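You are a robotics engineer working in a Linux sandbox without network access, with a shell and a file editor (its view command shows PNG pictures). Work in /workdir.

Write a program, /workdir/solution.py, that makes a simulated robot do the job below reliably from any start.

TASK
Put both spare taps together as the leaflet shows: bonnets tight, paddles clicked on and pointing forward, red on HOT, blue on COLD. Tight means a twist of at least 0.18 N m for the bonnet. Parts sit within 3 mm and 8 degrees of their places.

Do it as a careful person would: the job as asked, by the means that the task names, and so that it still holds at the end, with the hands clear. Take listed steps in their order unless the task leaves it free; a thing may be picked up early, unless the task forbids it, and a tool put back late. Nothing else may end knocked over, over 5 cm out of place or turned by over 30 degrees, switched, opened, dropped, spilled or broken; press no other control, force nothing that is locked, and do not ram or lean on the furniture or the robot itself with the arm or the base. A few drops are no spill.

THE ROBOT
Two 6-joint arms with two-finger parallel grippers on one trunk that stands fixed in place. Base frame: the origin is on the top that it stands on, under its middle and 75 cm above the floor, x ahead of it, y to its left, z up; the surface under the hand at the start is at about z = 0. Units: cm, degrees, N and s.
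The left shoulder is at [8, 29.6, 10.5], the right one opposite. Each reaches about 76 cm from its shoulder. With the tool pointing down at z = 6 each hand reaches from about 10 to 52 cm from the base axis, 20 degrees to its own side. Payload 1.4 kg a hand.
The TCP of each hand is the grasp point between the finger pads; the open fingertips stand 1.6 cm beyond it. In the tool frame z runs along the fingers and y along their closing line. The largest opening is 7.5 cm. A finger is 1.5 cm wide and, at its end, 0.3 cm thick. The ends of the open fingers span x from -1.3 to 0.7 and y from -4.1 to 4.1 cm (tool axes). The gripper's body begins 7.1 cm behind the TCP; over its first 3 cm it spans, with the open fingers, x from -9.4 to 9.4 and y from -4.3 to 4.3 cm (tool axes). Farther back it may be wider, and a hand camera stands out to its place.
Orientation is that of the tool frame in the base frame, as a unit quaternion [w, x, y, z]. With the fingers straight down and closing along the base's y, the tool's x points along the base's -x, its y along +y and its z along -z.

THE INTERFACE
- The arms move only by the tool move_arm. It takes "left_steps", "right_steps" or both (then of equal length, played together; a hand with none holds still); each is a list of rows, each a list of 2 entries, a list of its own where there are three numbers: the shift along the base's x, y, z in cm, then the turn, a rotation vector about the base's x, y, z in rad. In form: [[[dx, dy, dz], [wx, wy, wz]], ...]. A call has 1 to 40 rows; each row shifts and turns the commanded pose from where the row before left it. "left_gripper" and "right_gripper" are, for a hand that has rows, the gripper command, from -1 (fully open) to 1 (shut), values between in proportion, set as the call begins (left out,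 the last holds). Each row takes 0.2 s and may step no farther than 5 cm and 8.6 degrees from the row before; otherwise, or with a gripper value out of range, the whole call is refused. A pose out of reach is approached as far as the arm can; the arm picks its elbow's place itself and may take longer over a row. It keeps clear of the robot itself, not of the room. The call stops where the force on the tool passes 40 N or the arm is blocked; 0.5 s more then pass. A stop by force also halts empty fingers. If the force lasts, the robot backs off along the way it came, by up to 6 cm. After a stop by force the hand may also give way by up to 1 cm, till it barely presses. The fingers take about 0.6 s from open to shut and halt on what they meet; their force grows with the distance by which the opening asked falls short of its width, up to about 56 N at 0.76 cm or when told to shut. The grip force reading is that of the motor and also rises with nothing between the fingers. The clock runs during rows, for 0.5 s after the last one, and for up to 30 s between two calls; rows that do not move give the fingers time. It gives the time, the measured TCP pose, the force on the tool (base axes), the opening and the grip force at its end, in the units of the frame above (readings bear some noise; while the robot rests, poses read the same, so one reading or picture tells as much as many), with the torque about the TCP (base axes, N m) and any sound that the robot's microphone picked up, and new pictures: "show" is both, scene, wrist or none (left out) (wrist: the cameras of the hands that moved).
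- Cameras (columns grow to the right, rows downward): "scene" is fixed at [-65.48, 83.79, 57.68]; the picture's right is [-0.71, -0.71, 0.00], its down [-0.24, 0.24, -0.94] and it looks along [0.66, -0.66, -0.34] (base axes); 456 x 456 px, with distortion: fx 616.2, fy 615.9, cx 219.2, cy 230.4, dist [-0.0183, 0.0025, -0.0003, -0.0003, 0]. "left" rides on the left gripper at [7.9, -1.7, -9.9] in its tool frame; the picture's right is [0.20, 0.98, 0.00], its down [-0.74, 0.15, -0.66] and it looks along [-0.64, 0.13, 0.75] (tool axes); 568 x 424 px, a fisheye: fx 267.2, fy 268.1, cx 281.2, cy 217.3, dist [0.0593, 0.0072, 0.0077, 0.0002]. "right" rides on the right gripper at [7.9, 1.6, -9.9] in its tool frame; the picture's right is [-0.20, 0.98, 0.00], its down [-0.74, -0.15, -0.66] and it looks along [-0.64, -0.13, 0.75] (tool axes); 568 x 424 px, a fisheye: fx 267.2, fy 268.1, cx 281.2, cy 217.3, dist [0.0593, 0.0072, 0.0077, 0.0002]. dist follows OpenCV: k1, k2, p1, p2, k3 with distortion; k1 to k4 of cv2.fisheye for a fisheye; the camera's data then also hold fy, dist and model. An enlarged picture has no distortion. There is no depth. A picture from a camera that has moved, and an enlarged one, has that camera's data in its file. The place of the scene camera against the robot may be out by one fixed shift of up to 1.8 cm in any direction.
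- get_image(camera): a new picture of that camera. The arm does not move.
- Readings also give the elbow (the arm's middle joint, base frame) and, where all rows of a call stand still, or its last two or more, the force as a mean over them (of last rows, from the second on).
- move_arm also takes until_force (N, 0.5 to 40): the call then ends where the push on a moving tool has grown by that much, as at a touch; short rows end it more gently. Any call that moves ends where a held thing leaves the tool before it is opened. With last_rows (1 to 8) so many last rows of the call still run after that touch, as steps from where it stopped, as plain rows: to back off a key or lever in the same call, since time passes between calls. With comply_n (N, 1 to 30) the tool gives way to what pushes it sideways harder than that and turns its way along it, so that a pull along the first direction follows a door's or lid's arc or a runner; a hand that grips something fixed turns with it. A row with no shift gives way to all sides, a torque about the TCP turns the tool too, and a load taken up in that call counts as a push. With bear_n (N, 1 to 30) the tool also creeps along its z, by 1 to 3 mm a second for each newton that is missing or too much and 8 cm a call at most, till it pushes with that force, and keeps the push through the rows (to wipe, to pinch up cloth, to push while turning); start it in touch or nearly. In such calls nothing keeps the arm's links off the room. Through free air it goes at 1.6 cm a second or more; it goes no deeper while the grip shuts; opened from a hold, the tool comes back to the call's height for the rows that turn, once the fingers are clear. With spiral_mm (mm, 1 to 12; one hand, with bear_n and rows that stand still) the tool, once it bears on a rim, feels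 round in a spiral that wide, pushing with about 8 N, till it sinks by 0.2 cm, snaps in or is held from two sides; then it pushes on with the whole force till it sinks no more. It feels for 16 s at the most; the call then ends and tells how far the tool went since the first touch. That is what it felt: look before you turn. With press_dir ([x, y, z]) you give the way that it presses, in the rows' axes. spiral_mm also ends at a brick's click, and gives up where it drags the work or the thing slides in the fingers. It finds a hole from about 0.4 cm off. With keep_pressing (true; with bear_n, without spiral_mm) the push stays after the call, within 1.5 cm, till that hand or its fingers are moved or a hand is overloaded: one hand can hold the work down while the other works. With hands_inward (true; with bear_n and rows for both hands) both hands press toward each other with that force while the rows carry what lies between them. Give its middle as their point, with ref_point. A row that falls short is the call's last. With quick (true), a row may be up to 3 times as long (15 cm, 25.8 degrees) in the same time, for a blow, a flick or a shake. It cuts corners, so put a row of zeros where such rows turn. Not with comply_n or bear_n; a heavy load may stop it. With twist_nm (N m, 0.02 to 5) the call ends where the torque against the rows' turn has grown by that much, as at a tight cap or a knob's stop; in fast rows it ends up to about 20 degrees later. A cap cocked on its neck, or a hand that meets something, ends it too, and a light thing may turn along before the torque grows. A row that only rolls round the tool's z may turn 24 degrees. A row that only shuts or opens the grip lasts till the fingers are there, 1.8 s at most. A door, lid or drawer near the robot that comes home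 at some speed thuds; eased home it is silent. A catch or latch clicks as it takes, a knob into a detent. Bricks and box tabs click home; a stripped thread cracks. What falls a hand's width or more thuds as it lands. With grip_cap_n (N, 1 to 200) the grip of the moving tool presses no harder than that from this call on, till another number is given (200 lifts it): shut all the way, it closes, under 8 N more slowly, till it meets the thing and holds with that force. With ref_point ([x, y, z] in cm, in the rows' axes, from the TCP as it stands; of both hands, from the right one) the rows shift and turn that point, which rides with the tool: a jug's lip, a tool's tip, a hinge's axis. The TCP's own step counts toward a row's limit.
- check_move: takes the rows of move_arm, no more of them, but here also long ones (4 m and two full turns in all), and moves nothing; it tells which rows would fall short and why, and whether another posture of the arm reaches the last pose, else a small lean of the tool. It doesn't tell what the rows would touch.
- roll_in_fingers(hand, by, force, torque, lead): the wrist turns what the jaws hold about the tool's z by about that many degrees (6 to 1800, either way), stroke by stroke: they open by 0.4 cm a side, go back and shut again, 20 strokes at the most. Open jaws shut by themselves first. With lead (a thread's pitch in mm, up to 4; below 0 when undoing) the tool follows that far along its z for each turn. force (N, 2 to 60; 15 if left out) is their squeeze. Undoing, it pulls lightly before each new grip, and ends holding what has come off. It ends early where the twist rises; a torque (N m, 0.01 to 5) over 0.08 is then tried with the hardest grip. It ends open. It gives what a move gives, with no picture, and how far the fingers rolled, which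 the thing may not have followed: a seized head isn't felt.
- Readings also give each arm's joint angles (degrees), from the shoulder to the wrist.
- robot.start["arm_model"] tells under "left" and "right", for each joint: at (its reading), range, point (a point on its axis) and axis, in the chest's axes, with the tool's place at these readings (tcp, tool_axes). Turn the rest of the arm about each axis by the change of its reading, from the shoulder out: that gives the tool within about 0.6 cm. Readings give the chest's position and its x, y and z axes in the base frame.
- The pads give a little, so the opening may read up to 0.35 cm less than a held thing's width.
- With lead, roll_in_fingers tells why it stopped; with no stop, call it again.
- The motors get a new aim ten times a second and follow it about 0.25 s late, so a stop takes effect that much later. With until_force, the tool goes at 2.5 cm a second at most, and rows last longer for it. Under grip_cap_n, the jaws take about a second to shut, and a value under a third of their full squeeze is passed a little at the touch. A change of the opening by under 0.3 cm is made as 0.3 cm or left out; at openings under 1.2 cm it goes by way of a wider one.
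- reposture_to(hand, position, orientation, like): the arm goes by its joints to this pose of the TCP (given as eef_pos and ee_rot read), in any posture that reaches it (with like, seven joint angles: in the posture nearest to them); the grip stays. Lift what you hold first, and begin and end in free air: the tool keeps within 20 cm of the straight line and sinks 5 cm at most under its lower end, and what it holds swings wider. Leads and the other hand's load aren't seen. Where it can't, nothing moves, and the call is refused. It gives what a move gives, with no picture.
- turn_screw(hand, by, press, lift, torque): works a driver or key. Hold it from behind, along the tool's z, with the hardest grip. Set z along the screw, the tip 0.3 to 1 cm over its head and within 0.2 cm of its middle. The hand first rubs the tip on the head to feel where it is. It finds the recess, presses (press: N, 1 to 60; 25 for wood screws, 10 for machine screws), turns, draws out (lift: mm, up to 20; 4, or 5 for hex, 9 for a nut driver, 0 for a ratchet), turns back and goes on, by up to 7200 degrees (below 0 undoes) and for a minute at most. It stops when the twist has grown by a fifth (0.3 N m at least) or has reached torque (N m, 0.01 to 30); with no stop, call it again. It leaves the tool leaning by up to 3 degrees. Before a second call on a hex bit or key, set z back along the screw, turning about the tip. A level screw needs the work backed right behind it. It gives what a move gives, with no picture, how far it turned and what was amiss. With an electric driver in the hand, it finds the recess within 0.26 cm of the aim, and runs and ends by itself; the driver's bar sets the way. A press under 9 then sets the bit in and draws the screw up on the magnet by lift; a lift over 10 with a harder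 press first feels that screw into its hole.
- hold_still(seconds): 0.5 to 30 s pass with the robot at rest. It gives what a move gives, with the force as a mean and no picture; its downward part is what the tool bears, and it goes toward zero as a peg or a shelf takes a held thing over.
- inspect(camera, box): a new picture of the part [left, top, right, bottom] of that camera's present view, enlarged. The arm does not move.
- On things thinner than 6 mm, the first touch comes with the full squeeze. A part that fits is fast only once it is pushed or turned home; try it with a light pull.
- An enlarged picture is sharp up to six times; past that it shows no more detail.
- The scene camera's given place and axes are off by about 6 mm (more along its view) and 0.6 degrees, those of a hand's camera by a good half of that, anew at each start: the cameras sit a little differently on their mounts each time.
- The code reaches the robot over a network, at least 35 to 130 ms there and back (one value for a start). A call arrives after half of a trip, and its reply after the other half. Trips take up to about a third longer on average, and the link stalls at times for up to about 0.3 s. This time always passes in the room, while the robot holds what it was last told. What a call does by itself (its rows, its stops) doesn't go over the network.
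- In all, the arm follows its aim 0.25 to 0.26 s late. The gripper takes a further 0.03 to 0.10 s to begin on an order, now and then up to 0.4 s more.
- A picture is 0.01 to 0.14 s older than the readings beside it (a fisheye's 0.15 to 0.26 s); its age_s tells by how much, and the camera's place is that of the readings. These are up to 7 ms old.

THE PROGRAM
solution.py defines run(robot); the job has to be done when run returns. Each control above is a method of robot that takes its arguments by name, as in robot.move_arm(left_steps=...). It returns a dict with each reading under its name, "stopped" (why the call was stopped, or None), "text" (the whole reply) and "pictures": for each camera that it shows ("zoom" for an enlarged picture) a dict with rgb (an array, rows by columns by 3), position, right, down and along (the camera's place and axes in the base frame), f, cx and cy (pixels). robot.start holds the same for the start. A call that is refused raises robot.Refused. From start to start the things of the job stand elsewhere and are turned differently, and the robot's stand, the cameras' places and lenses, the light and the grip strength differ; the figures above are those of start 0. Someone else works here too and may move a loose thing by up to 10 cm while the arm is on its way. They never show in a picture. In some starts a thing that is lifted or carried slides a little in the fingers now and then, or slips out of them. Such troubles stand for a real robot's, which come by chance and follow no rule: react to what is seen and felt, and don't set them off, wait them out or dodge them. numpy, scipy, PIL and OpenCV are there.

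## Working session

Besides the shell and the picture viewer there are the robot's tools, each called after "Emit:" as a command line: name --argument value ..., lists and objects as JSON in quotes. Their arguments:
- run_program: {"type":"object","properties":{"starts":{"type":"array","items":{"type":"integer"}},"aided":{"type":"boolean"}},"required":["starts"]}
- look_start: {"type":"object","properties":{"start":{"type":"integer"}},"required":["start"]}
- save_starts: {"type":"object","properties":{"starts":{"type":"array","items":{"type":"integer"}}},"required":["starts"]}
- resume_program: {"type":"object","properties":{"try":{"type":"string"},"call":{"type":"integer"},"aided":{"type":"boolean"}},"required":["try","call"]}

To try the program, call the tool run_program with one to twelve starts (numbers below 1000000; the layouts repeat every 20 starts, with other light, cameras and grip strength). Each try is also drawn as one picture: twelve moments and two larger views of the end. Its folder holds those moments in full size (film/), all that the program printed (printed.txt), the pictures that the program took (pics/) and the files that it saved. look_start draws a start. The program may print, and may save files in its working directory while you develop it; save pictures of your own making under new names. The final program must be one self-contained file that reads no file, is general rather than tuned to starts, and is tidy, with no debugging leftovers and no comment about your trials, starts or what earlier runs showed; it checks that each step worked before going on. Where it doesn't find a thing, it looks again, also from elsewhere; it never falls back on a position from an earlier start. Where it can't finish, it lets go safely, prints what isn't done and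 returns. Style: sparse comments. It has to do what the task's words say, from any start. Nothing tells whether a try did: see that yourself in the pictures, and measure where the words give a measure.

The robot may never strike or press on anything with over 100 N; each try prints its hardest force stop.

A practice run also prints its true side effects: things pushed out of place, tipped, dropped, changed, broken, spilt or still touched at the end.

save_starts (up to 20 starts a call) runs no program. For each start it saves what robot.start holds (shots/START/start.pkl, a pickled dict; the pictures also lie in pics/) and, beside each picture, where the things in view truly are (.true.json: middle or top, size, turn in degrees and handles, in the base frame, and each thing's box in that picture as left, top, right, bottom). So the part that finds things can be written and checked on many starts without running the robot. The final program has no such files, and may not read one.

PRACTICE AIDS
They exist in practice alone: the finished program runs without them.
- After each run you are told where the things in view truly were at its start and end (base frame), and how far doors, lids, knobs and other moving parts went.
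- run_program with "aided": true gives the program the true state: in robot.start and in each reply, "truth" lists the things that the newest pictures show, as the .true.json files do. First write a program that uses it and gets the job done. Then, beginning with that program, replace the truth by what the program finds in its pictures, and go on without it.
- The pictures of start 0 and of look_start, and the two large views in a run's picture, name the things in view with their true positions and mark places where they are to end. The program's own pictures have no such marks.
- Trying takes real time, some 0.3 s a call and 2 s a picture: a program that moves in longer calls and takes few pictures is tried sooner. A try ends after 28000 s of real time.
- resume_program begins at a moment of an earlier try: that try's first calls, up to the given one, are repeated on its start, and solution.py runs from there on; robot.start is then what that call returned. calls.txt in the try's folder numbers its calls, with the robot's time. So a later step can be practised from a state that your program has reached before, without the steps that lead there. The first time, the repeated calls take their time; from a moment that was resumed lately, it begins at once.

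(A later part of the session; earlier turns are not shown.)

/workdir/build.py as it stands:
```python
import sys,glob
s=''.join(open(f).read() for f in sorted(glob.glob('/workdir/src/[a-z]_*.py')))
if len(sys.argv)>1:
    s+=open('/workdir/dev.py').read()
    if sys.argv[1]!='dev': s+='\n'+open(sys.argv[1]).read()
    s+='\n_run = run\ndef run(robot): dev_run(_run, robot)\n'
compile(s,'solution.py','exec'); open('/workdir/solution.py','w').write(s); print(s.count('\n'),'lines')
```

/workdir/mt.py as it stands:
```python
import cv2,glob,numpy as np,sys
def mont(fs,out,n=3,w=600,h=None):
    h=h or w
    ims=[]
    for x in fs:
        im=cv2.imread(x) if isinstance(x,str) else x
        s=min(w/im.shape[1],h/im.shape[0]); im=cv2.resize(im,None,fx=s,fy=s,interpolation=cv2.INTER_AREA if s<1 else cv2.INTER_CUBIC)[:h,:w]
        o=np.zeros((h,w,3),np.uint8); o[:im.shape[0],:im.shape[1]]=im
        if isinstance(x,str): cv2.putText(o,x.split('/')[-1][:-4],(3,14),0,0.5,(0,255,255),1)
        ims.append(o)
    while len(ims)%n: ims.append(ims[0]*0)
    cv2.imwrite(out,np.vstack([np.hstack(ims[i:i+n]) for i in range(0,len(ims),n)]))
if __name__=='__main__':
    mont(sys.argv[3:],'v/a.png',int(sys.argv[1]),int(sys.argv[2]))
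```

```bash
cd /workdir && wc -l src/*.py dev.py build.py lib.py && cat src/a_geom.py src/b_shapes.py
```

```text
  149 src/a_geom.py
  137 src/b_shapes.py
  219 src/c_vision.py
  349 src/d_arm.py
  170 src/e_scene.py
  189 src/f_find.py
  229 src/g_plan.py
  387 src/h_job.py
  132 dev.py
    7 build.py
   57 lib.py
 2025 total
"""Puts the two spare taps together: cups, stems, springs, bonnets, paddles. Units: cm, N, rad."""
import collections
import functools
import itertools

import cv2
import numpy as np
from scipy.spatial import ConvexHull, cKDTree
from scipy.spatial.transform import Rotation

DEG = np.pi / 180
UP = np.array([0.0, 0.0, 1.0])
DOWN = np.diag([-1.0, 1.0, -1.0])
SIDE = {"left": 1, "right": -1}


class Trouble(Exception):
    """A step did not work; it may be tried again."""


# ---------------------------------------------------------------- geometry

def norm(v):
    return np.linalg.norm(v, axis=-1)


def unit(v):
    v = np.asarray(v, float)
    return v / np.maximum(norm(v), 1e-12)[..., None]


def wrap(a):
    return (a + np.pi) % (2 * np.pi) - np.pi


def turn(w):
    return cv2.Rodrigues(np.array(w, float))[0]


def rotvec(R):
    return Rotation.from_matrix(R).as_rotvec()


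def pose(R=None, p=(0, 0, 0)):
    T = np.eye(4)
    if R is not None:
        T[:3, :3] = R
    T[:3, 3] = p
    return T


def inv(T):
    return pose(T[:3, :3].T, -T[:3, :3].T @ T[:3, 3])


def apply(T, P):
    return np.asarray(P, float) @ T[:3, :3].T + T[:3, 3]


def shifted(T, d):
    return pose(T[:3, :3], T[:3, 3] + d)


def nudged(T, x):
    return T @ pose(turn(x[3:]), x[:3])


def gap(A, B):
    """The x for which nudged(A, x) is B."""
    D = inv(A) @ B
    return np.r_[D[:3, 3], rotvec(D[:3, :3])]


def carried(lever, doubt):
    """The covariance of a nudge to a pose, from the doubt in one to a frame that stands at lever within it."""
    R, p = lever[:3, :3], lever[:3, 3]
    carry = np.block([[R, np.cross(p, R.T).T], [np.zeros((3, 3)), R]])
    return carry @ np.diag(np.square(doubt)) @ carry.T


def about(frame, w):
    """The motion that turns by w in a frame's axes, about its origin."""
    return frame @ pose(turn(w)) @ inv(frame)


def between(start, goal):
    """Poses along the straight way to a goal."""
    d, w = goal[:3, 3] - start[:3, 3], rotvec(goal[:3, :3] @ start[:3, :3].T)
    n = int(max(norm(d) / 1.5, norm(w) / (6 * DEG))) + 1
    return [pose(turn(w * t) @ start[:3, :3], start[:3, 3] + d * t) for t in np.arange(1, n + 1) / n]


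def heading(v):
    return np.arctan2(v[1], v[0])


def angle(a, b):
    return np.arccos(np.clip(unit(a) @ unit(b), -1, 1))


def align(a, b):
    """The smallest rotation that takes direction a to b."""
    return turn(unit(np.cross(a, b)) * angle(a, b))


def hull(points):
    """A convex solid as rows of face planes."""
    return np.unique(np.round(ConvexHull(points).equations, 6), axis=0)


def box(x0, x1, y0, y1, z0, z1):
    return hull(list(itertools.product((x0, x1), (y0, y1), (z0, z1))))


def cylinder(r, z0, z1, x=0.0, y=0.0):
    a = np.arange(20) * np.pi / 10
    wall = np.c_[np.cos(a), np.sin(a), 0 * a, -r * 0.99 - x * np.cos(a) - y * np.sin(a)]
    return np.vstack([wall, [0, 0, 1, -z1], [0, 0, -1, z0]])


def placed(T, solids):
    back = inv(T)
    return [s @ back for s in solids]


def clearance(points, solids):
    return min(((points @ s[:, :3].T + s[:, 3]).max(1).min() for s in solids), default=99.0)


def crossings(points, eye, solids, grow):
    """For each solid, grown by a margin, which points have it between them and the eye."""
    planes, firsts = np.vstack(solids), np.cumsum([0] + [len(s) for s in solids[:-1]])
    a = planes[:, :3] @ points.T + planes[:, 3:] - grow
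    b = (planes[:, :3] @ eye + planes[:, 3] - grow)[:, None]
    t = a / np.where(np.abs(a - b) < 1e-9, 1e-9, a - b)
    enter, leave = np.where(b <= a, t, 0).clip(0), np.where(b > a, t, 1).clip(None, 1)
    if len(solids) == 1:
        return (enter.max(0) < leave.min(0))[None]
    return np.maximum.reduceat(enter, firsts) < np.minimum.reduceat(leave, firsts)


def hidden(points, eye, solids, grow):
    out = np.zeros(len(points), bool)
    if len(solids) > 3 and len(points):
        middle = points.mean(0)
        solids = itertools.compress(solids, crossings(middle[None], eye, solids, grow + norm(points - middle).max())[:, 0])
    for solid in solids:
        out |= crossings(points, eye, [solid], grow)[0]
    return out

# ---------------------------------------------------------------- shapes
# An edge sample is a row of point, tangent and kind. The side that is lighter, redder or bluer
# lies to the left of the tangent. A TEXTURE sample has a sure direction but no sure place.

LIGHT, RED, BLUE, ANY, TEXTURE = range(5)


def line(a, b, n, kind=ANY):
    a, b = np.array(a, float), np.array(b, float)
    t = 0.04 + 0.92 * (np.arange(n) + 0.5) / n
    return np.c_[a + t[:, None] * (b - a), np.tile(unit(b - a), (n, 1)), np.full(n, kind)]


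def chain(corners, step, kind=ANY):
    corners = np.array(corners, float)
    return np.vstack([line(a, b, int(norm(b - a) / step) + 1, kind) for a, b in zip(corners, corners[1:])])


def rectangle(x0, x1, y0, y1, z, step, kind):
    return chain([(x0, y0, z), (x1, y0, z), (x1, y1, z), (x0, y1, z), (x0, y0, z)], step, kind)


def ring(r, z, step=0.12, kind=ANY, way=1):
    n = int(2 * np.pi * r / step)
    a = np.arange(n) * 2 * np.pi / n
    c, s = np.cos(a), np.sin(a)
    return np.c_[r * c, r * s, z + 0 * a, -way * s, way * c, 0 * a, np.full(n, kind)]


def moved(T, edges):
    return np.c_[apply(T, edges[:, :3]), edges[:, 3:6] @ T[:3, :3].T, edges[:, 6]]


class Shape:
    """Fixed edges, round walls (radius, foot, top) about z, and further solids."""
    wiry = False

    def __init__(self, edges, walls=(), solids=()):
        self.fixed = np.vstack(edges)
        self.walls = walls
        self.solids = [cylinder(*w) for w in walls] + list(solids)

    def edges(self, eye):
        found = [self.fixed]
        far = np.hypot(eye[0], eye[1])
        for r, z0, z1 in self.walls:
            if far > 1.5 * r:
                for a in heading(eye) + np.array([1, -1]) * np.arccos(r / far):
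                    x, y = r * np.cos(a), r * np.sin(a)
                    found.append(chain([(x, y, z0), (x, y, z1)], 0.12))
        found = np.vstack(found)
        return found[~hidden(found[:, :3], eye, self.solids, -0.025)]


class Coil(Shape):
    """Wire wound about z: a texture on its outside, and on its inside where that shows through an end."""
    wiry = True

    def __init__(self, outer, inner, length):
        turns = np.linspace(0.1, length - 0.08, 8)
        super().__init__([ring(outer, z, 0.12, ANY if z in turns[[0, -1]] else TEXTURE) for z in turns]
                         + [ring(inner + 0.04, z) for z in (0.02, length)], [(outer, turns[0], turns[-1])])
        self.lining, self.inner, self.length = np.vstack([ring(inner, z, 0.12, TEXTURE) for z in turns]), inner, length

    def edges(self, eye):
        sight = eye - self.lining[:, :3]
        exits = self.lining[:, :3] + sight * ((np.clip(eye[2], 0, self.length) - self.lining[:, 2]) / sight[:, 2])[:, None]
        return np.vstack([super().edges(eye), self.lining[norm(exits[:, :2]) < self.inner - 0.03]])


def round_shape(rings, walls):
    return Shape([ring(*r) for r in rings], walls)


BOARD_TOP = 0.5
RIM = 7.12
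TAPS = {"HOT": np.array([-0.215, 5.0, 0]), "COLD": np.array([-0.215, -5.0, 0])}
HOLDER_SOLIDS = [box(-5, 5, -10, 10, 0, 1.7), box(2.9, 3.8, -8.5, 8.5, 0, 5.85)] + [
    solid for x, y, _ in TAPS.values()
    for solid in (cylinder(1.35, 4.2, RIM, x, y), cylinder(1.65, 5.75, 6.05, x, y),
                  cylinder(0.55, 2.6, 4.2, x, y), box(x, 3, y - 0.7, y + 0.7, 4.2, 5.6))]
TAP_WALL = [solid for a in np.arange(12) * np.pi / 6 for solid in placed(pose(turn(a * UP)), [box(1.05, 1.3, -0.35, 0.35, 4.2, 7.05)])]
LABELS = np.vstack([rectangle(-4.586, -2.757, 2.188, 7.802, 1.66, 0.35, RED),
                    rectangle(-4.586, -2.757, -7.802, -2.188, 1.66, 0.35, BLUE),
                    line((3.737, -8, 5.8), (3.737, 8, 5.8), 30, LIGHT)])
BOARD = np.vstack([rectangle(-12.45, 12.45, 28.885, -28.885, BOARD_TOP, 0.9, LIGHT),
                   rectangle(-12.067, -10.844, -6.023, 6.023, BOARD_TOP, 0.6, LIGHT)])
BORE = ring(0.992, 7.046, 0.2, LIGHT, -1)

FINGER = np.array([(0.70, 0.30, 1.35), (0.74, 0.757, -1.31), (0.78, 2.22, -4.85),
                   (0.65, 0.0, 1.45), (-0.58, -0.035, 1.26), (-4.31, 0.15, -3.06)])
FINGER_PARTS = [
    [(0.66, 0, 1.55), (0.68, 0.28, 1.55), (-0.56, 0, 1.55), (-0.56, 0.28, 1.55),
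     (0.74, 0.03, -1.3), (0.74, 0.76, -1.3), (-2.85, 0.08, -1.3), (-2.85, 0.6, -1.3)],
    [(0.74, 0.03, -1.3), (0.74, 0.76, -1.3), (-2.85, 0.08, -1.3), (-2.85, 0.6, -1.3),
     (0.78, 0.2, -4.85), (0.78, 2.22, -4.85), (-6.2, 0.2, -4.85), (-6.2, 1.2, -4.85)],
    [(0.8, 0.2, -4.85), (0.8, 2.3, -4.85), (-6.2, 0.2, -4.0), (-9.4, 0.2, -4.85), (-9.4, 0.8, -4.85),
     (0.8, 0.2, -7.1), (0.8, 2.3, -7.1), (-9.4, 0.2, -6), (-9.4, 0.8, -6)]]
FINGER_SOLIDS = {s: [hull(np.array(p) * [1, s, 1]) for p in FINGER_PARTS] for s in (1, -1)}
PALM = box(-9.4, 1.1, -4.5, 4.5, -10, -5.8)


def hand_solids(opening):
    return [PALM] + [solid for s in (1, -1) for solid in placed(pose(p=(0, s * opening / 2, 0)), FINGER_SOLIDS[s])]


def finger_outline(opening):
    """The outline of the open fingers as the hand's own camera sees it."""
    found = []
    for s in (1, -1):
        tip, kink, root, pad, heel, back = (FINGER + [0, opening / 2, 0]) * [1, s, 1]
        for corners in ((tip, kink, root), (back, heel, pad)):
            found.append(chain(corners[::s], 0.12, LIGHT))
        found.append(line(*[pad + [0, s * 0.02, 0], pad + [0, s * 0.08, 0]][::s], 4, LIGHT))
    return Shape(found)


def paddle_shape():
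    top = np.array([(0.6, -0.6, 1.38), (2.6, -1.7, 1.0), (4.99, -1.385, 0.43),
                    (4.99, 1.385, 0.43), (2.6, 1.7, 1.0), (0.6, 0.6, 1.38)])
    low = top - 0.37 * UP
    edges = [ring(0.9, 0.108), ring(0.9, 1.5), ring(0.8, 1.6), chain(top, 0.14), chain(low, 0.14), chain(top[[1, 4]], 0.2)]
    return Shape(edges, [(0.9, 0.108, 1.5)], [hull(np.vstack([top[i], low[i]])) for i in ([0, 1, 4, 5], [1, 2, 3, 4])])


CUP = round_shape([(0.955, 0.143), (0.955, 0.54), (0.955, 1.907), (0.905, 1.966), (0.62, 1.966), (0.497, 1.84)],
                  [(0.955, 0.143, 1.84)])
STEM = round_shape([(0.85, 1.09), (0.85, 1.337), (0.3, 4.29), (0.2, 4.395), (0.46, 0.03)],
                   [(0.85, 1.09, 1.337), (0.3, 1.337, 4.29), (0.46, 0.03, 1.09)])
SPRING = Coil(0.595, 0.46, 1.42)
BONNET = round_shape([(1.38, 0.02), (1.69, 0.02), (1.695, 2.55), (1.645, 2.61), (0.373, 2.575)], [(1.69, 0.02, 2.55)])
PADDLE = paddle_shape()
TAP = round_shape([(0.991, 7.0), (1.114, RIM), (1.296, RIM), (1.348, 7.07), (1.544, 5.926), (1.597, 5.876),
                   (1.597, 5.675), (1.346, 4.234)], [(1.348, 5.926, 7.0), (1.597, 5.675, 5.876), (1.346, 4.234, 5.675)])
SOCKET = round_shape([(1.0, 0.0), (1.0, 0.82), (0.5, 0.82)], [(1.0, 0.0, 0.82)])
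PEG = round_shape([(0.3, 0.0), (0.3, 0.6)], [(0.3, 0.0, 0.6)])
```

```bash
cd /workdir && cat src/c_vision.py src/d_arm.py
```

```text
# ---------------------------------------------------------------- vision

def chroma(rgb):
    grey = rgb.mean(-1, keepdims=True)
    return (rgb - grey) / (grey + 15)


class View:
    """A picture, its lens, the camera's pose T, and the solids that block its sight."""

    def __init__(self, picture, T, blocks=()):
        self.rgb = np.ascontiguousarray(picture["rgb"])
        self.size = np.array(self.rgb.shape[1::-1])
        self.f = np.array([picture["f"], picture.get("fy", picture["f"])])
        self.c = np.array([picture["cx"], picture["cy"]])
        self.fisheye = picture.get("model") == "fisheye"
        self.k = np.array(picture.get("dist", np.zeros(4)), float)
        self.T = T
        self.blocks = list(blocks)
        self.known = np.float32(0)  # the grain of edges that are explained already
        self.cache = {}

    @property
    def eye(self):
        return self.T[:3, 3]

    def bend(self, t):
        k, s = self.k, t * t
        if self.fisheye:
            return 1 + s * (k[0] + s * (k[1] + s * (k[2] + s * k[3])))
        return 1 + s * (k[0] + s * k[1])

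    def project(self, P):
        V = (np.asarray(P, float) - self.eye) @ self.T[:3, :3]
        r = np.hypot(V[..., 0], V[..., 1]) + 1e-9
        t = np.arctan2(r, V[..., 2]).clip(0, 1.5)
        if not self.fisheye:
            t = np.tan(t)
        return V[..., :2] * (t * self.bend(t) / r)[..., None] * self.f + self.c

    def ray(self, uv):
        m = (np.asarray(uv, float) - self.c) / self.f
        t = r = norm(m) + 1e-9
        for _ in range(10):
            t = r / self.bend(t)
        if not self.fisheye:
            t = np.arctan(t)
        return np.concatenate([m * (np.sin(t) / r)[..., None], np.cos(t)[..., None]], -1) @ self.T[:3, :3].T

    def on_plane(self, uv, z):
        d = self.ray(uv)
        return self.eye + d * ((z - self.eye[2]) / np.minimum(d[..., 2], -1e-3))[..., None]

    def inside(self, uv, margin=4):
        ok = np.all((uv > margin) & (uv < self.size - 1 - margin), -1)
        return ok & (norm(uv - self.c) < 1.13 * self.f[0] - margin) if self.fisheye else ok

    def scale(self, P):
        """Pixels per cm at a point."""
        side = unit(np.cross(P - self.eye, self.T[:3, 1])) * 0.1
        return 10 * norm(self.project(P + side) - self.project(P))

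    def smooth(self, sigma):
        if sigma not in self.cache:
            self.cache[sigma] = cv2.GaussianBlur(self.rgb.astype(np.float32), (0, 0), sigma)
        return self.cache[sigma]

    def sample(self, uv, sigma, image=None):
        uv = np.asarray(uv, np.float32)
        flat = uv.reshape(-1, uv.shape[-2], 2)
        image = self.smooth(sigma) if image is None else image
        got = cv2.remap(image, flat, None, cv2.INTER_LINEAR, borderMode=cv2.BORDER_REPLICATE)
        return got.reshape(uv.shape[:-1] + (-1,))

    def grain(self, sigma, fine=False):
        """Edge direction as a double angle, of length near 1 on an edge and near 0 elsewhere; or that of fine lines."""
        if (sigma, fine) not in self.cache:
            image = self.smooth(sigma) - self.smooth(2.5 * sigma) if fine else self.smooth(sigma)
            gx, gy = (cv2.Sobel(image, -1, i, 1 - i, scale=0.125) for i in (1, 0))
            xx, yy, xy = (gx * gx).mean(2), (gy * gy).mean(2), (gx * gy).mean(2)
            floor = 6 * np.median(xx + yy) + (0.7 / sigma) ** 2
            if fine:
                xx, yy, xy = (cv2.GaussianBlur(c, (0, 0), 1.5 * sigma) for c in (xx, yy, xy))
            grain = np.dstack([xx - yy, 2 * xy]) / (xx + yy + floor)[..., None]
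            self.cache[sigma, fine] = grain - self.known * (grain * self.known).sum(2, keepdims=True).clip(0)
        return self.cache[sigma, fine]

    def outline(self, shape, T, blocks=()):
        """The edge samples of a shape at pose T that this picture shows, with pixels and normals."""
        edges = shape.edges(apply(inv(T), self.eye))
        world = moved(T, edges)
        uv = self.project(world[:, :3])
        t = unit(self.project(world[:, :3] + 0.01 * world[:, 3:6]) - uv)
        ok = self.inside(uv)
        ok[ok] = ~hidden(world[ok, :3], self.eye, self.blocks + list(blocks), 0.06)
        return edges[ok], uv[ok], np.c_[t[ok, 1], -t[ok, 0]]

    def snap(self, kinds, uv, n, reach):
        """Offsets along the normals to the nearest good edges, and where there is one."""
        s = np.arange(-reach - 1.5, reach + 1.51, 0.5)
        along = uv[:, None] + s[:, None] * n[:, None]
        t = (n[:, ::-1] * [1, -1])[:, None] * (1 if self.fisheye else 2)
        rgb = sum(self.sample(along + k * t, 0.7 if self.fisheye else 0.9) for k in (-1, 0, 1)) / 3
        d = (rgb[:, 3:] - rgb[:, :-3]) / 1.5
        mixes = np.array([[1 / 3, 1 / 3, 1 / 3], [1, -0.5, -0.5], [-0.5, -0.5, 1], [0, 0, 0], [0, 0, 0]])
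        g = np.where((kinds == ANY)[:, None], norm(d) / 3 ** 0.5, np.einsum("isc,ic->is", d, mixes[kinds.astype(int)]))
        s = s[1:-2] + 0.25
        peak = (g[:, 1:-1] >= g[:, 2:]) & (g[:, 1:-1] > g[:, :-2]) & (g[:, 1:-1] > 1.3)
        merit = peak * np.sqrt(g[:, 1:-1].clip(0)) * np.exp(-0.5 * (s[1:-1] / (0.6 * reach)) ** 2)
        i, rows = merit.argmax(1) + 1, np.arange(len(uv))
        a, b, c = g[rows, i - 1], g[rows, i], g[rows, i + 1]
        return s[i] + 0.25 * (a - c) / np.minimum(a - 2 * b + c, -1e-6), peak.any(1)

    def agreement(self, shape, T, blocks=(), sigma=1.0):
        """For each edge sample of a shape, how well the picture follows it: up to 1."""
        _, uv, n = self.outline(shape, T, blocks)
        if len(uv) < 12:
            return np.zeros(1)
        grain = self.sample(uv, sigma, self.grain(sigma, shape.wiry))
        return grain[:, 0] * (n[:, 0] ** 2 - n[:, 1] ** 2) + grain[:, 1] * 2 * n[:, 0] * n[:, 1]

    def support(self, shape, T, blocks=(), sigma=1.0):
        return float(self.agreement(shape, T, blocks, sigma).mean())

    def tint(self, shape, T, blocks=()):
        """The median colour within a shape's outline, less its brightness."""
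        uv = self.outline(shape, T, blocks)[1]
        pairs = np.random.default_rng(0).integers(len(uv), size=(2, 150))
        return np.median(chroma(self.sample(uv[pairs].mean(0), 1.5)), 0)

    def slide(self, shape, T, reach, blocks=(), sigma=1.5):
        """The best shift in the picture, up to reach pixels, of a shape's outline, and its support."""
        _, uv, n = self.outline(shape, T, blocks)
        if len(uv) < 12:
            return np.zeros(2), 0.0
        reach, step = int(reach), max(1, int(sigma))
        key = (sigma, shape.wiry, reach)
        if key not in self.cache:
            self.cache[key] = [np.pad(c, reach) for c in cv2.split(self.grain(sigma, shape.wiry))]
        cos, sin = self.cache[key]
        skip = len(uv) // 160 + 1
        total = 0
        for (u, v), (a, b) in zip(np.round(uv[::skip]).astype(int), n[::skip].astype(np.float32)):
            cut = np.s_[v:v + 2 * reach + 1:step, u:u + 2 * reach + 1:step]
            total = total + cos[cut] * (a * a - b * b) + sin[cut] * (2 * a * b)
        v, u = np.unravel_index(total.argmax(), total.shape)
        return np.array([u, v]) * step - reach, float(total.max() / len(uv[::skip]))


def fit(views, shape, T, spread, reaches, blocks=(), prior=None):
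    """Draws a shape onto the edges in the views. spread is the doubt in the prior pose, in the shape's axes.

    Gives the pose and the information matrix of the edges.
    """
    prior = T if prior is None else prior
    weight = np.diag(1 / np.square(spread)) if np.ndim(spread) == 1 else np.linalg.inv(spread)
    info = np.zeros((6, 6))
    for reach in reaches:
        pairs = []
        for view in views:
            edges, uv, n = view.outline(shape, T, blocks)
            if len(uv) > 5:
                d, ok = view.snap(edges[:, 6], uv, n, reach)
                pairs.append((view, edges[ok, :3], (uv + d[:, None] * n)[ok], n[ok]))
        if not pairs:
            break

        def misses(at):
            return np.concatenate([((v.project(apply(at, P)) - uv) * n).sum(1) for v, P, uv, n in pairs])

        base = misses(T)
        J = np.array([misses(nudged(T, d * 1e-4)) - base for d in np.eye(6)]).T / 1e-4
        x, off = np.zeros(6), gap(prior, T)
        noise = 0.8 if views[0].fisheye else 2.0
        for _ in range(6):
            w = 1 / (1 + ((base + J @ x) / max(noise / 2.5, reach / 4)) ** 2) / noise ** 2
            info = J.T @ (w[:, None] * J)
            x = -np.linalg.solve(info + weight, J.T @ (w * base) + weight @ off)
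        T = nudged(T, x)
    return T, info


def swivel(view, shape, T, reach, blocks=()):
    """Turns a shape about the eye, by up to reach pixels, to where it meets the picture's edges best."""
    eye, axis = pose(p=view.eye), view.T[:3, 2]
    tries = [about(eye, a * axis) @ T for a in np.arange(-6, 6.1, 1.5) * DEG]
    (shift, _), T = max(((view.slide(shape, t, reach, blocks, 2.0), t) for t in tries), key=lambda pair: pair[0][1])
    uv = view.outline(shape, T, blocks)[1]
    if len(uv) < 12:
        return T
    R = Rotation.align_vectors(view.ray(uv + shift), view.ray(uv))[0].as_matrix()
    return eye @ pose(R) @ inv(eye) @ T


def find_labels(view, centre, span):
    """Looks for the HOT and COLD labels round a place. Gives their match (up to 1) and the holder's pose."""
    step = 0.25
    xs, ys = (np.arange(c - s, c + s, step) for c, s in zip(centre, np.add(span, 11)))
    points = np.dstack([*np.meshgrid(xs, ys, indexing="ij"), np.full((len(xs), len(ys)), 1.66)])
    uv = view.project(points)
    rgb = view.sample(uv, 0.7) * view.inside(uv)[..., None]
    tint = chroma(rgb)
    red, blue = (np.clip((c - 0.05) / 0.25, 0, 1).astype(np.float32) for c in (tint[..., 0], tint[..., 2] - 0.12))
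    a, b = np.meshgrid(*[np.arange(-11, 11, step)] * 2, indexing="ij")
    best = (0.0, None)
    for yaw in np.arange(-30, 31, 3) * DEG:
        x, y = np.cos(yaw) * a + np.sin(yaw) * b, np.cos(yaw) * b - np.sin(yaw) * a
        matches = []
        for image, s in ((red, 1), (blue, -1)):
            out = np.maximum(np.abs(x + 3.67) - 0.92, np.abs(y - 5 * s) - 2.8)
            core, rim = out < 0, (out > 0.3) & (out < 1.2)
            matches.append(cv2.matchTemplate(image, (core / core.sum() - rim / rim.sum()).astype(np.float32), cv2.TM_CCORR))
        match = np.sqrt(matches[0].clip(0) * matches[1].clip(0))
        if match.max() > best[0]:
            i, j = np.unravel_index(match.argmax(), match.shape)
            best = (float(match.max()), pose(turn(yaw * UP), (xs[i] + 11, ys[j] + 11, 0)))
    return best


# ---------------------------------------------------------------- arms

JOINTS = [0, 1, 3, 4, 5, 6]
UPPER, FORE, WRIST = 26.41, 25.22, (-4.4, 0, -16.63)
# An arm's unknowns: joint offsets, their slopes, sag at shoulder and elbow, the camera's mount,
# a shift in the base's axes and one in the tool's.
ARM_DOUBT = np.r_[np.full(6, 2.0 * DEG), np.full(6, 0.007), 0.1 * DEG, 0.3 * DEG,
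                  0.4, 0.4, 0.6, np.full(3, 0.4 * DEG), np.full(3, 3.0), 0.2, 0.05, 0.05]
MOUNT = np.s_[14:20]
PLAY = np.r_[np.full(3, 0.06), np.full(3, 0.15 * DEG)]


def tool_turn(yaw, pitch=0.0):
    """Fingers down, their backs toward yaw; a positive pitch lowers the camera's side."""
    return turn(yaw * UP) @ turn([0, -pitch, 0]) @ DOWN


def yaw_of(T):
    return wrap(heading(T[:3, 1]) - np.pi / 2)


def pitch_of(T):
    fingers = T[:3, 2] @ tool_turn(yaw_of(T))
    return np.arctan2(-fingers[0], fingers[2])


class Arm:
    """One arm: its joint model, corrected by the unknowns x, and its moves in true coordinates."""

    def __init__(self, link, name):
        self.link, self.name, self.side = link, name, SIDE[name]
        model, chest = link.last["arm_model"][name], np.array(link.last["chest position"])
        self.at = np.array(model["at"])[JOINTS] * DEG
        self.range = np.array(model["range"])[JOINTS] * DEG
        self.points = np.array(model["point"])[JOINTS] + chest
        self.axes = unit(np.array(model["axis"])[JOINTS])
        self.tool = pose(turn(rotvec(np.array(model["tool_axes"]).T)), model["tcp"] + chest)
        self.base = self.points[0] * [1, 1, 0]
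        along = unit([-0.6435, 0.1315 * self.side, 0.754])
        down = unit(np.cross(along, [0.2003 * self.side, 0.9797, 0]))
        self.drawn_mount = pose(np.array([np.cross(down, along), down, along]).T, (7.9, -1.645 * self.side, -9.95))
        self.lens = link.last["pictures"][name]
        self.x = np.zeros(len(ARM_DOUBT))
        self.x[13] = 0.3 * DEG
        self.held = None  # a Thing, in the tool's axes
        self.shut = False

    def chain(self, q):
        T, axes, points = np.eye(4), [], []
        for a, p, d in zip(self.axes, self.points, q - self.at):
            axes.append(T[:3, :3] @ a)
            points.append(T[:3, :3] @ p + T[:3, 3])
            R = turn(a * d)
            T = T @ pose(R, p - R @ p)
        return T @ self.tool, np.array(axes), np.array(points)

    def true_joints(self, q, x):
        T, axes, points = self.chain(q)
        masses = np.array([1.2, 1.0, 0.5, 0.8])
        middles = np.array([points[1:3].mean(0), points[2:4].mean(0), points[4], apply(T, (0, 0, -10))])
        load = [masses[j - 1:] @ np.cross(middles[j - 1:] - points[j], -0.0981 * UP) @ axes[j] for j in (1, 2)]
        sag = np.r_[0, x[12] * (load[0] - 5), x[13] * (load[1] - 4.5), 0, 0, 0]
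        return q + x[:6] + x[6:12] * (q - [0.5, 0.2, 1.6, 1.2, 1.57, 0.3]) + sag

    def true_pose(self, q, read, x=None):
        x = self.x if x is None else x
        T = self.chain(self.true_joints(q, x))[0] @ inv(self.chain(q)[0]) @ read
        return shifted(T, x[20:23] + T[:3, :3] @ x[23:])

    def mount(self, x=None):
        return nudged(self.drawn_mount, (self.x if x is None else x)[MOUNT])

    def angles(self, T):
        """The joint angles of the drawn arm for a pose; beyond its reach, the elbow's is out of range."""
        wrist = apply(T, WRIST) - self.base
        swing = heading(wrist)
        R = turn(-swing * UP) @ T[:3, :3]
        pitch, aside = np.arctan2(-R[0, 2], -R[2, 2]), np.arcsin(np.clip(R[1, 2], -1, 1))
        roll = heading((turn([0, pitch, 0]) @ turn([aside, 0, 0])).T @ -R[:, 0])
        r = np.hypot(*wrist[:2]) + 7.4 * np.sin(pitch) - 2.0
        z = wrist[2] + 7.4 * np.cos(pitch) - self.points[1, 2]
        bend = (r * r + z * z - UPPER ** 2 - FORE ** 2) / (2 * UPPER * FORE)
        elbow = np.arccos(max(bend, -1)) if bend < 0.97 else -1.0
        shoulder = np.arctan2(r, z) - np.arctan2(FORE * np.sin(elbow), UPPER + FORE * np.cos(elbow))
        elbow += 13.74 * DEG
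        return np.array([-self.side * swing, shoulder, elbow, pitch - shoulder - elbow + np.pi,
                         np.pi / 2 + self.side * aside, self.side * roll])

    def within(self, q, margin):
        return bool(np.all((q > self.range[:, 0] + margin) & (q < self.range[:, 1] - margin)))

    def reaches(self, T, margin=2.5 * DEG):
        return self.within(self.angles(shifted(T, -self.x[20:23])) - self.x[:6], margin)

    def solve(self, T):
        """The joint readings at which the tool truly stands at T."""
        wanted = self.angles(shifted(T, -self.x[20:23] - T[:3, :3] @ self.x[23:]))
        q = wanted - self.x[:6]
        for _ in range(3):
            q = q + wanted - self.angles(self.chain(self.true_joints(q, self.x))[0])
        if not self.within(q, -DEG):
            raise Trouble(f"the {self.name} arm cannot reach {np.round(T[:3, 3], 1)}")
        return q

    def reading(self, key):
        return self.link.last[f"{self.name}_{key}"]

    @property
    def joints(self):
        return np.array(self.reading("joint angles"))[JOINTS] * DEG

    @property
    def read_pose(self):
        return pose(Rotation.from_quat(np.roll(self.reading("ee_rot"), -1)).as_matrix(), self.reading("eef_pos"))

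    @property
    def pose(self):
        return self.true_pose(self.joints, self.read_pose)

    @property
    def opening(self):
        return self.reading("opening")

    def command(self, T):
        """The pose to ask for so that the tool truly stands at T."""
        return self.chain(self.solve(T))[0]

    def steps(self, commands):
        pairs = zip([self.read_pose] + commands, commands)
        return [(b[:3, 3] - a[:3, 3], rotvec(b[:3, :3] @ a[:3, :3].T)) for a, b in pairs]

    def rows(self, path):
        rows = []
        for shift, spin in self.steps([self.command(T) for T in path]):
            n = int(max(norm(shift) / 4.5, norm(spin) / (8.3 * DEG))) + 1
            rows += [[(shift / n).tolist(), (spin / n).tolist()]] * n
        return rows

    def spares_itself(self, path):
        """Asks the robot whether a path, and the room round its end, is clear of its own body."""
        if min(self.polar(T)[1] for T in path) > 20:
            return True
        end = shifted(path[-1], -self.x[20:23])
        inward = unit((self.base - end[:3, 3]) * [1, 1, 0])
        around = [shifted(end, 0.7 * (inward + s * np.cross(UP, inward))) for s in (1, -1)]
        commands = [self.command(T) for T in path[::-1][::len(path) // 30 + 1][::-1]] + around
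        rows = [[shift.tolist(), spin.tolist()] for shift, spin in self.steps(commands)]
        return "body" not in self.link.call("check_move", **{f"{self.name}_steps": rows})["text"]

    def play(self, rows, opening=None, rest=0, **options):
        rows = rows + [[[0, 0, 0], [0, 0, 0]]] * rest
        if opening is not None:
            self.shut = opening == 0
            options[f"{self.name}_gripper"] = float(np.clip(1 - opening / 3.75, -1, 1))
        for i in range(0, len(rows), 40):
            reply = self.link.call("move_arm", **{f"{self.name}_steps": rows[i:i + 40]}, **options)
            if reply["stopped"]:
                break
        return reply

    def line(self, goal):
        return between(self.pose, goal)

    def polar(self, T):
        """A pose as swing, radius and height about the arm's base, yaw against the swing, and lean."""
        p = T[:3, 3] - self.base
        lean = rotvec(T[:3, :3] @ tool_turn(yaw_of(T)).T) @ turn(yaw_of(T) * UP)
        return np.r_[heading(p), np.hypot(*p[:2]), p[2], wrap(yaw_of(T) - heading(p)), lean]

    def unpolar(self, c):
        R = turn((c[0] + c[3]) * UP) @ turn(c[4:]) @ DOWN
        return pose(R, self.base + [c[1] * np.cos(c[0]), c[1] * np.sin(c[0]), c[2]])

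    def arc(self, start, goal):
        a, b = self.polar(start), self.polar(goal)
        d = b - a
        span = np.hypot(norm(d[1:3]), d[0] * max(a[1], b[1]))
        n = int(max(span / 2.2, (abs(d[0] + d[3]) + norm(d[4:])) / (5.2 * DEG))) + 1
        return [self.unpolar(a + d * t * t * (3 - 2 * t)) for t in np.arange(1, n + 1) / n]

    def move(self, path, **options):
        reply = self.play(self.rows(path), **options)
        if reply["stopped"]:
            if "asked" not in reply["stopped"]:
                raise Trouble(reply["stopped"].split(";")[0])
        elif "bear_n" not in options and norm(self.pose[:3, 3] - path[-1][:3, 3]) > 2.0:
            raise Trouble(f"the {self.name} arm fell short")
        return reply

    def settle(self, goal, within=0.04, tries=4):
        """Steps toward a pose till the fingertips rest there."""
        for _ in range(tries):
            miss = gap(goal, self.pose)
            if norm(miss[:2]) < within and abs(miss[2]) < 2 * within and norm(miss[3:]) < 0.8 * DEG:
                break
            self.move(self.line(goal))

    def headroom(self, T, rise):
        """A pose raised by rise, or as far as the arm reaches."""
        return next((U for U in (shifted(T, d * UP) for d in np.arange(rise, 0, -0.3)) if self.reaches(U, DEG)), T)

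    def rise(self, by):
        self.move(self.line(self.headroom(self.pose, by)))

    def lower(self, path, force=4):
        """Follows a path downward till something lastingly resists. Gives the height left to go."""
        for attempt in range(3):
            z = self.pose[2, 3]
            reply = self.move([T for T in path[:-1] if T[2, 3] < z] + path[-1:], until_force=force)
            left = self.pose[2, 3] - path[-1][2, 3]
            if not reply["stopped"] or left < 0.45 or (attempt and z - self.pose[2, 3] < 0.15):
                break
        return left

    def close(self, force):
        self.play([], opening=0, rest=8, grip_cap_n=force)

    def open(self, opening):
        self.play([], opening=opening, rest=4)
        self.held = None

    def grips(self, kind):
        return 0.62 * kind.width - 0.1 < self.opening < kind.width + 0.3

    def view(self, picture, T=None):
        T = self.pose if T is None else T
        return View(picture, T @ self.mount(), placed(T, hand_solids(self.opening)))

    @property
    def load(self):
        return placed(self.pose, self.held.solids) if self.held else []

    def look(self):
        return self.view(self.link.call("get_image", camera=self.name)["pictures"][self.name])

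    def enlarge(self, frame):
        return self.view(self.link.call("inspect", camera=self.name, box=frame)["pictures"]["zoom"])

    def zoom(self, point, radius):
        """An enlarged view of what lies within a radius of a point."""
        wide = self.view(self.lens)
        half = min(max(44.0, radius * wide.scale(point)), 110.0)
        u, v = np.clip(wide.project(point), half, wide.size - half)
        return self.enlarge([int(u - half), int(v - half), int(u + half), int(v + half)])


class Link:
    """The robot with its latest readings."""

    def __init__(self, robot):
        self.robot, self.last = robot, dict(robot.start)

    def call(self, name, **arguments):
        try:
            reply = getattr(self.robot, name)(**arguments)
        except self.robot.Refused as refusal:
            raise Trouble(f"{name} was refused: {refusal}") from None
        if name != "check_move":
            self.last.update(reply)
        return reply


class Calibration:
    """A Kalman filter over both arms' unknowns and the board's place (x, y, yaw)."""

    def __init__(self, arms):
        self.arms = arms
        self.place = np.zeros(3)
        self.P = np.diag(np.r_[ARM_DOUBT, ARM_DOUBT, 3.0, 3.0, 0.2] ** 2)
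        for arm in arms:
            self.trust_fingertips(arm)

    @property
    def board(self):
        return pose(turn(self.place[2] * UP), (*self.place[:2], 0))

    def fix_board(self):
        """From now on the board stays where it is reckoned to be, and the arms' unknowns take up the rest."""
        self.P = self.P - self.P[:, -3:] @ np.linalg.solve(self.P[-3:, -3:], self.P[-3:])

    def span(self, arm):
        n = len(ARM_DOUBT)
        return np.r_[np.arange(n) + n * self.arms.index(arm), np.arange(3) + 2 * n]

    def linearize(self, arm, model):
        x = np.r_[arm.x, self.place]
        T = model(x)
        H = np.zeros((6, len(self.P)))
        H[:, self.span(arm)] = np.array([gap(T, model(x + d * 1e-5)) for d in np.eye(len(x))]).T / 1e-5
        return T, H

    def update(self, H, miss, info, slack):
        info = np.linalg.solve(np.eye(6) + info @ slack, info)
        gain = self.P @ H.T @ np.linalg.solve(np.eye(6) + info @ H @ self.P @ H.T, info)
        step = gain @ miss
        self.P = self.P - gain @ H @ self.P
        self.P = (self.P + self.P.T) / 2
        for arm in self.arms:
            arm.x = arm.x + step[self.span(arm)[:-3]]
        self.place = self.place + step[-3:]

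    def trust_fingertips(self, arm):
        """In the middle of an arm's reach its fingertips lie near where they are read."""
        q = arm.solve(arm.unpolar(np.r_[-arm.side * 15 * DEG, 25, 5, 0, 0, 0, 0]))
        read = arm.chain(q)[0]
        T, H = self.linearize(arm, lambda x: arm.true_pose(q, read, x[:-3]))
        self.update(H, gap(T, read), np.diag([8.0, 8.0, 8.0, 0, 0, 0]), np.zeros((6, 6)))

    def see_fingers(self, arm, views):
        """Finds the camera's mount from the outline of the open fingers."""
        _, H = self.linearize(arm, lambda x: inv(arm.mount(x[:-3])))
        shape, T = finger_outline(arm.opening), np.eye(4)
        for view in views:
            view.T, view.blocks = arm.mount(), []
        wide, *close = views
        tries = [shifted(T, d * unit(-wide.eye)) for d in (-0.8, -0.4, 0, 0.4, 0.8)]
        (shift, _), T = max(((wide.slide(shape, t, 24), t) for t in tries), key=lambda pair: pair[0][1])
        aim = wide.ray(wide.project(T[:3, 3]) + shift)
        T = pose(p=wide.eye + aim * norm(T[:3, 3] - wide.eye))
        spread = ARM_DOUBT[MOUNT] * [2, 2, 2, 1, 1, 1]
        T, info = fit([wide], shape, T, spread, (8, 5, 3, 2), prior=np.eye(4))
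        if close:
            T, info = fit(close, shape, T, spread, (12, 8, 5, 4), prior=np.eye(4))
        support = min(view.support(shape, T, sigma=1.5) for view in close or [wide])
        if support > 0.4:
            self.update(H, gap(np.eye(4), T), info, np.diag(np.r_[np.full(3, 0.01), np.full(3, 0.3 * DEG)] ** 2))
        return support

    def see_board(self, arm, view, shape, blocks=(), guess=None):
        """Fits the board's landmarks in a wide view and learns from them. Tells whether they fitted."""
        q, read = arm.joints, arm.read_pose

        def model(x):
            board = pose(turn(x[-1] * UP), (x[-3], x[-2], 0))
            return inv(arm.true_pose(q, read, x[:-3]) @ arm.mount(x[:-3])) @ board

        expected, H = self.linearize(arm, model)
        expected = view.T @ expected
        slack = carried(inv(expected) @ arm.pose, PLAY)
        doubt = H @ self.P @ H.T + slack
        reaches = (5, 3, 2, 2) if guess is None else (12, 10, 8, 6, 4, 3, 2, 2)
        T, info = fit([view], shape, expected if guess is None else guess, 4 * doubt, reaches, blocks, expected)
        agreement = view.agreement(shape, T, blocks)
        if len(agreement) < 25 or agreement.mean() < 0.55:
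            return False
        self.update(H, gap(expected, T), info, slack)
        view.T = arm.pose @ arm.mount()
        return True
```

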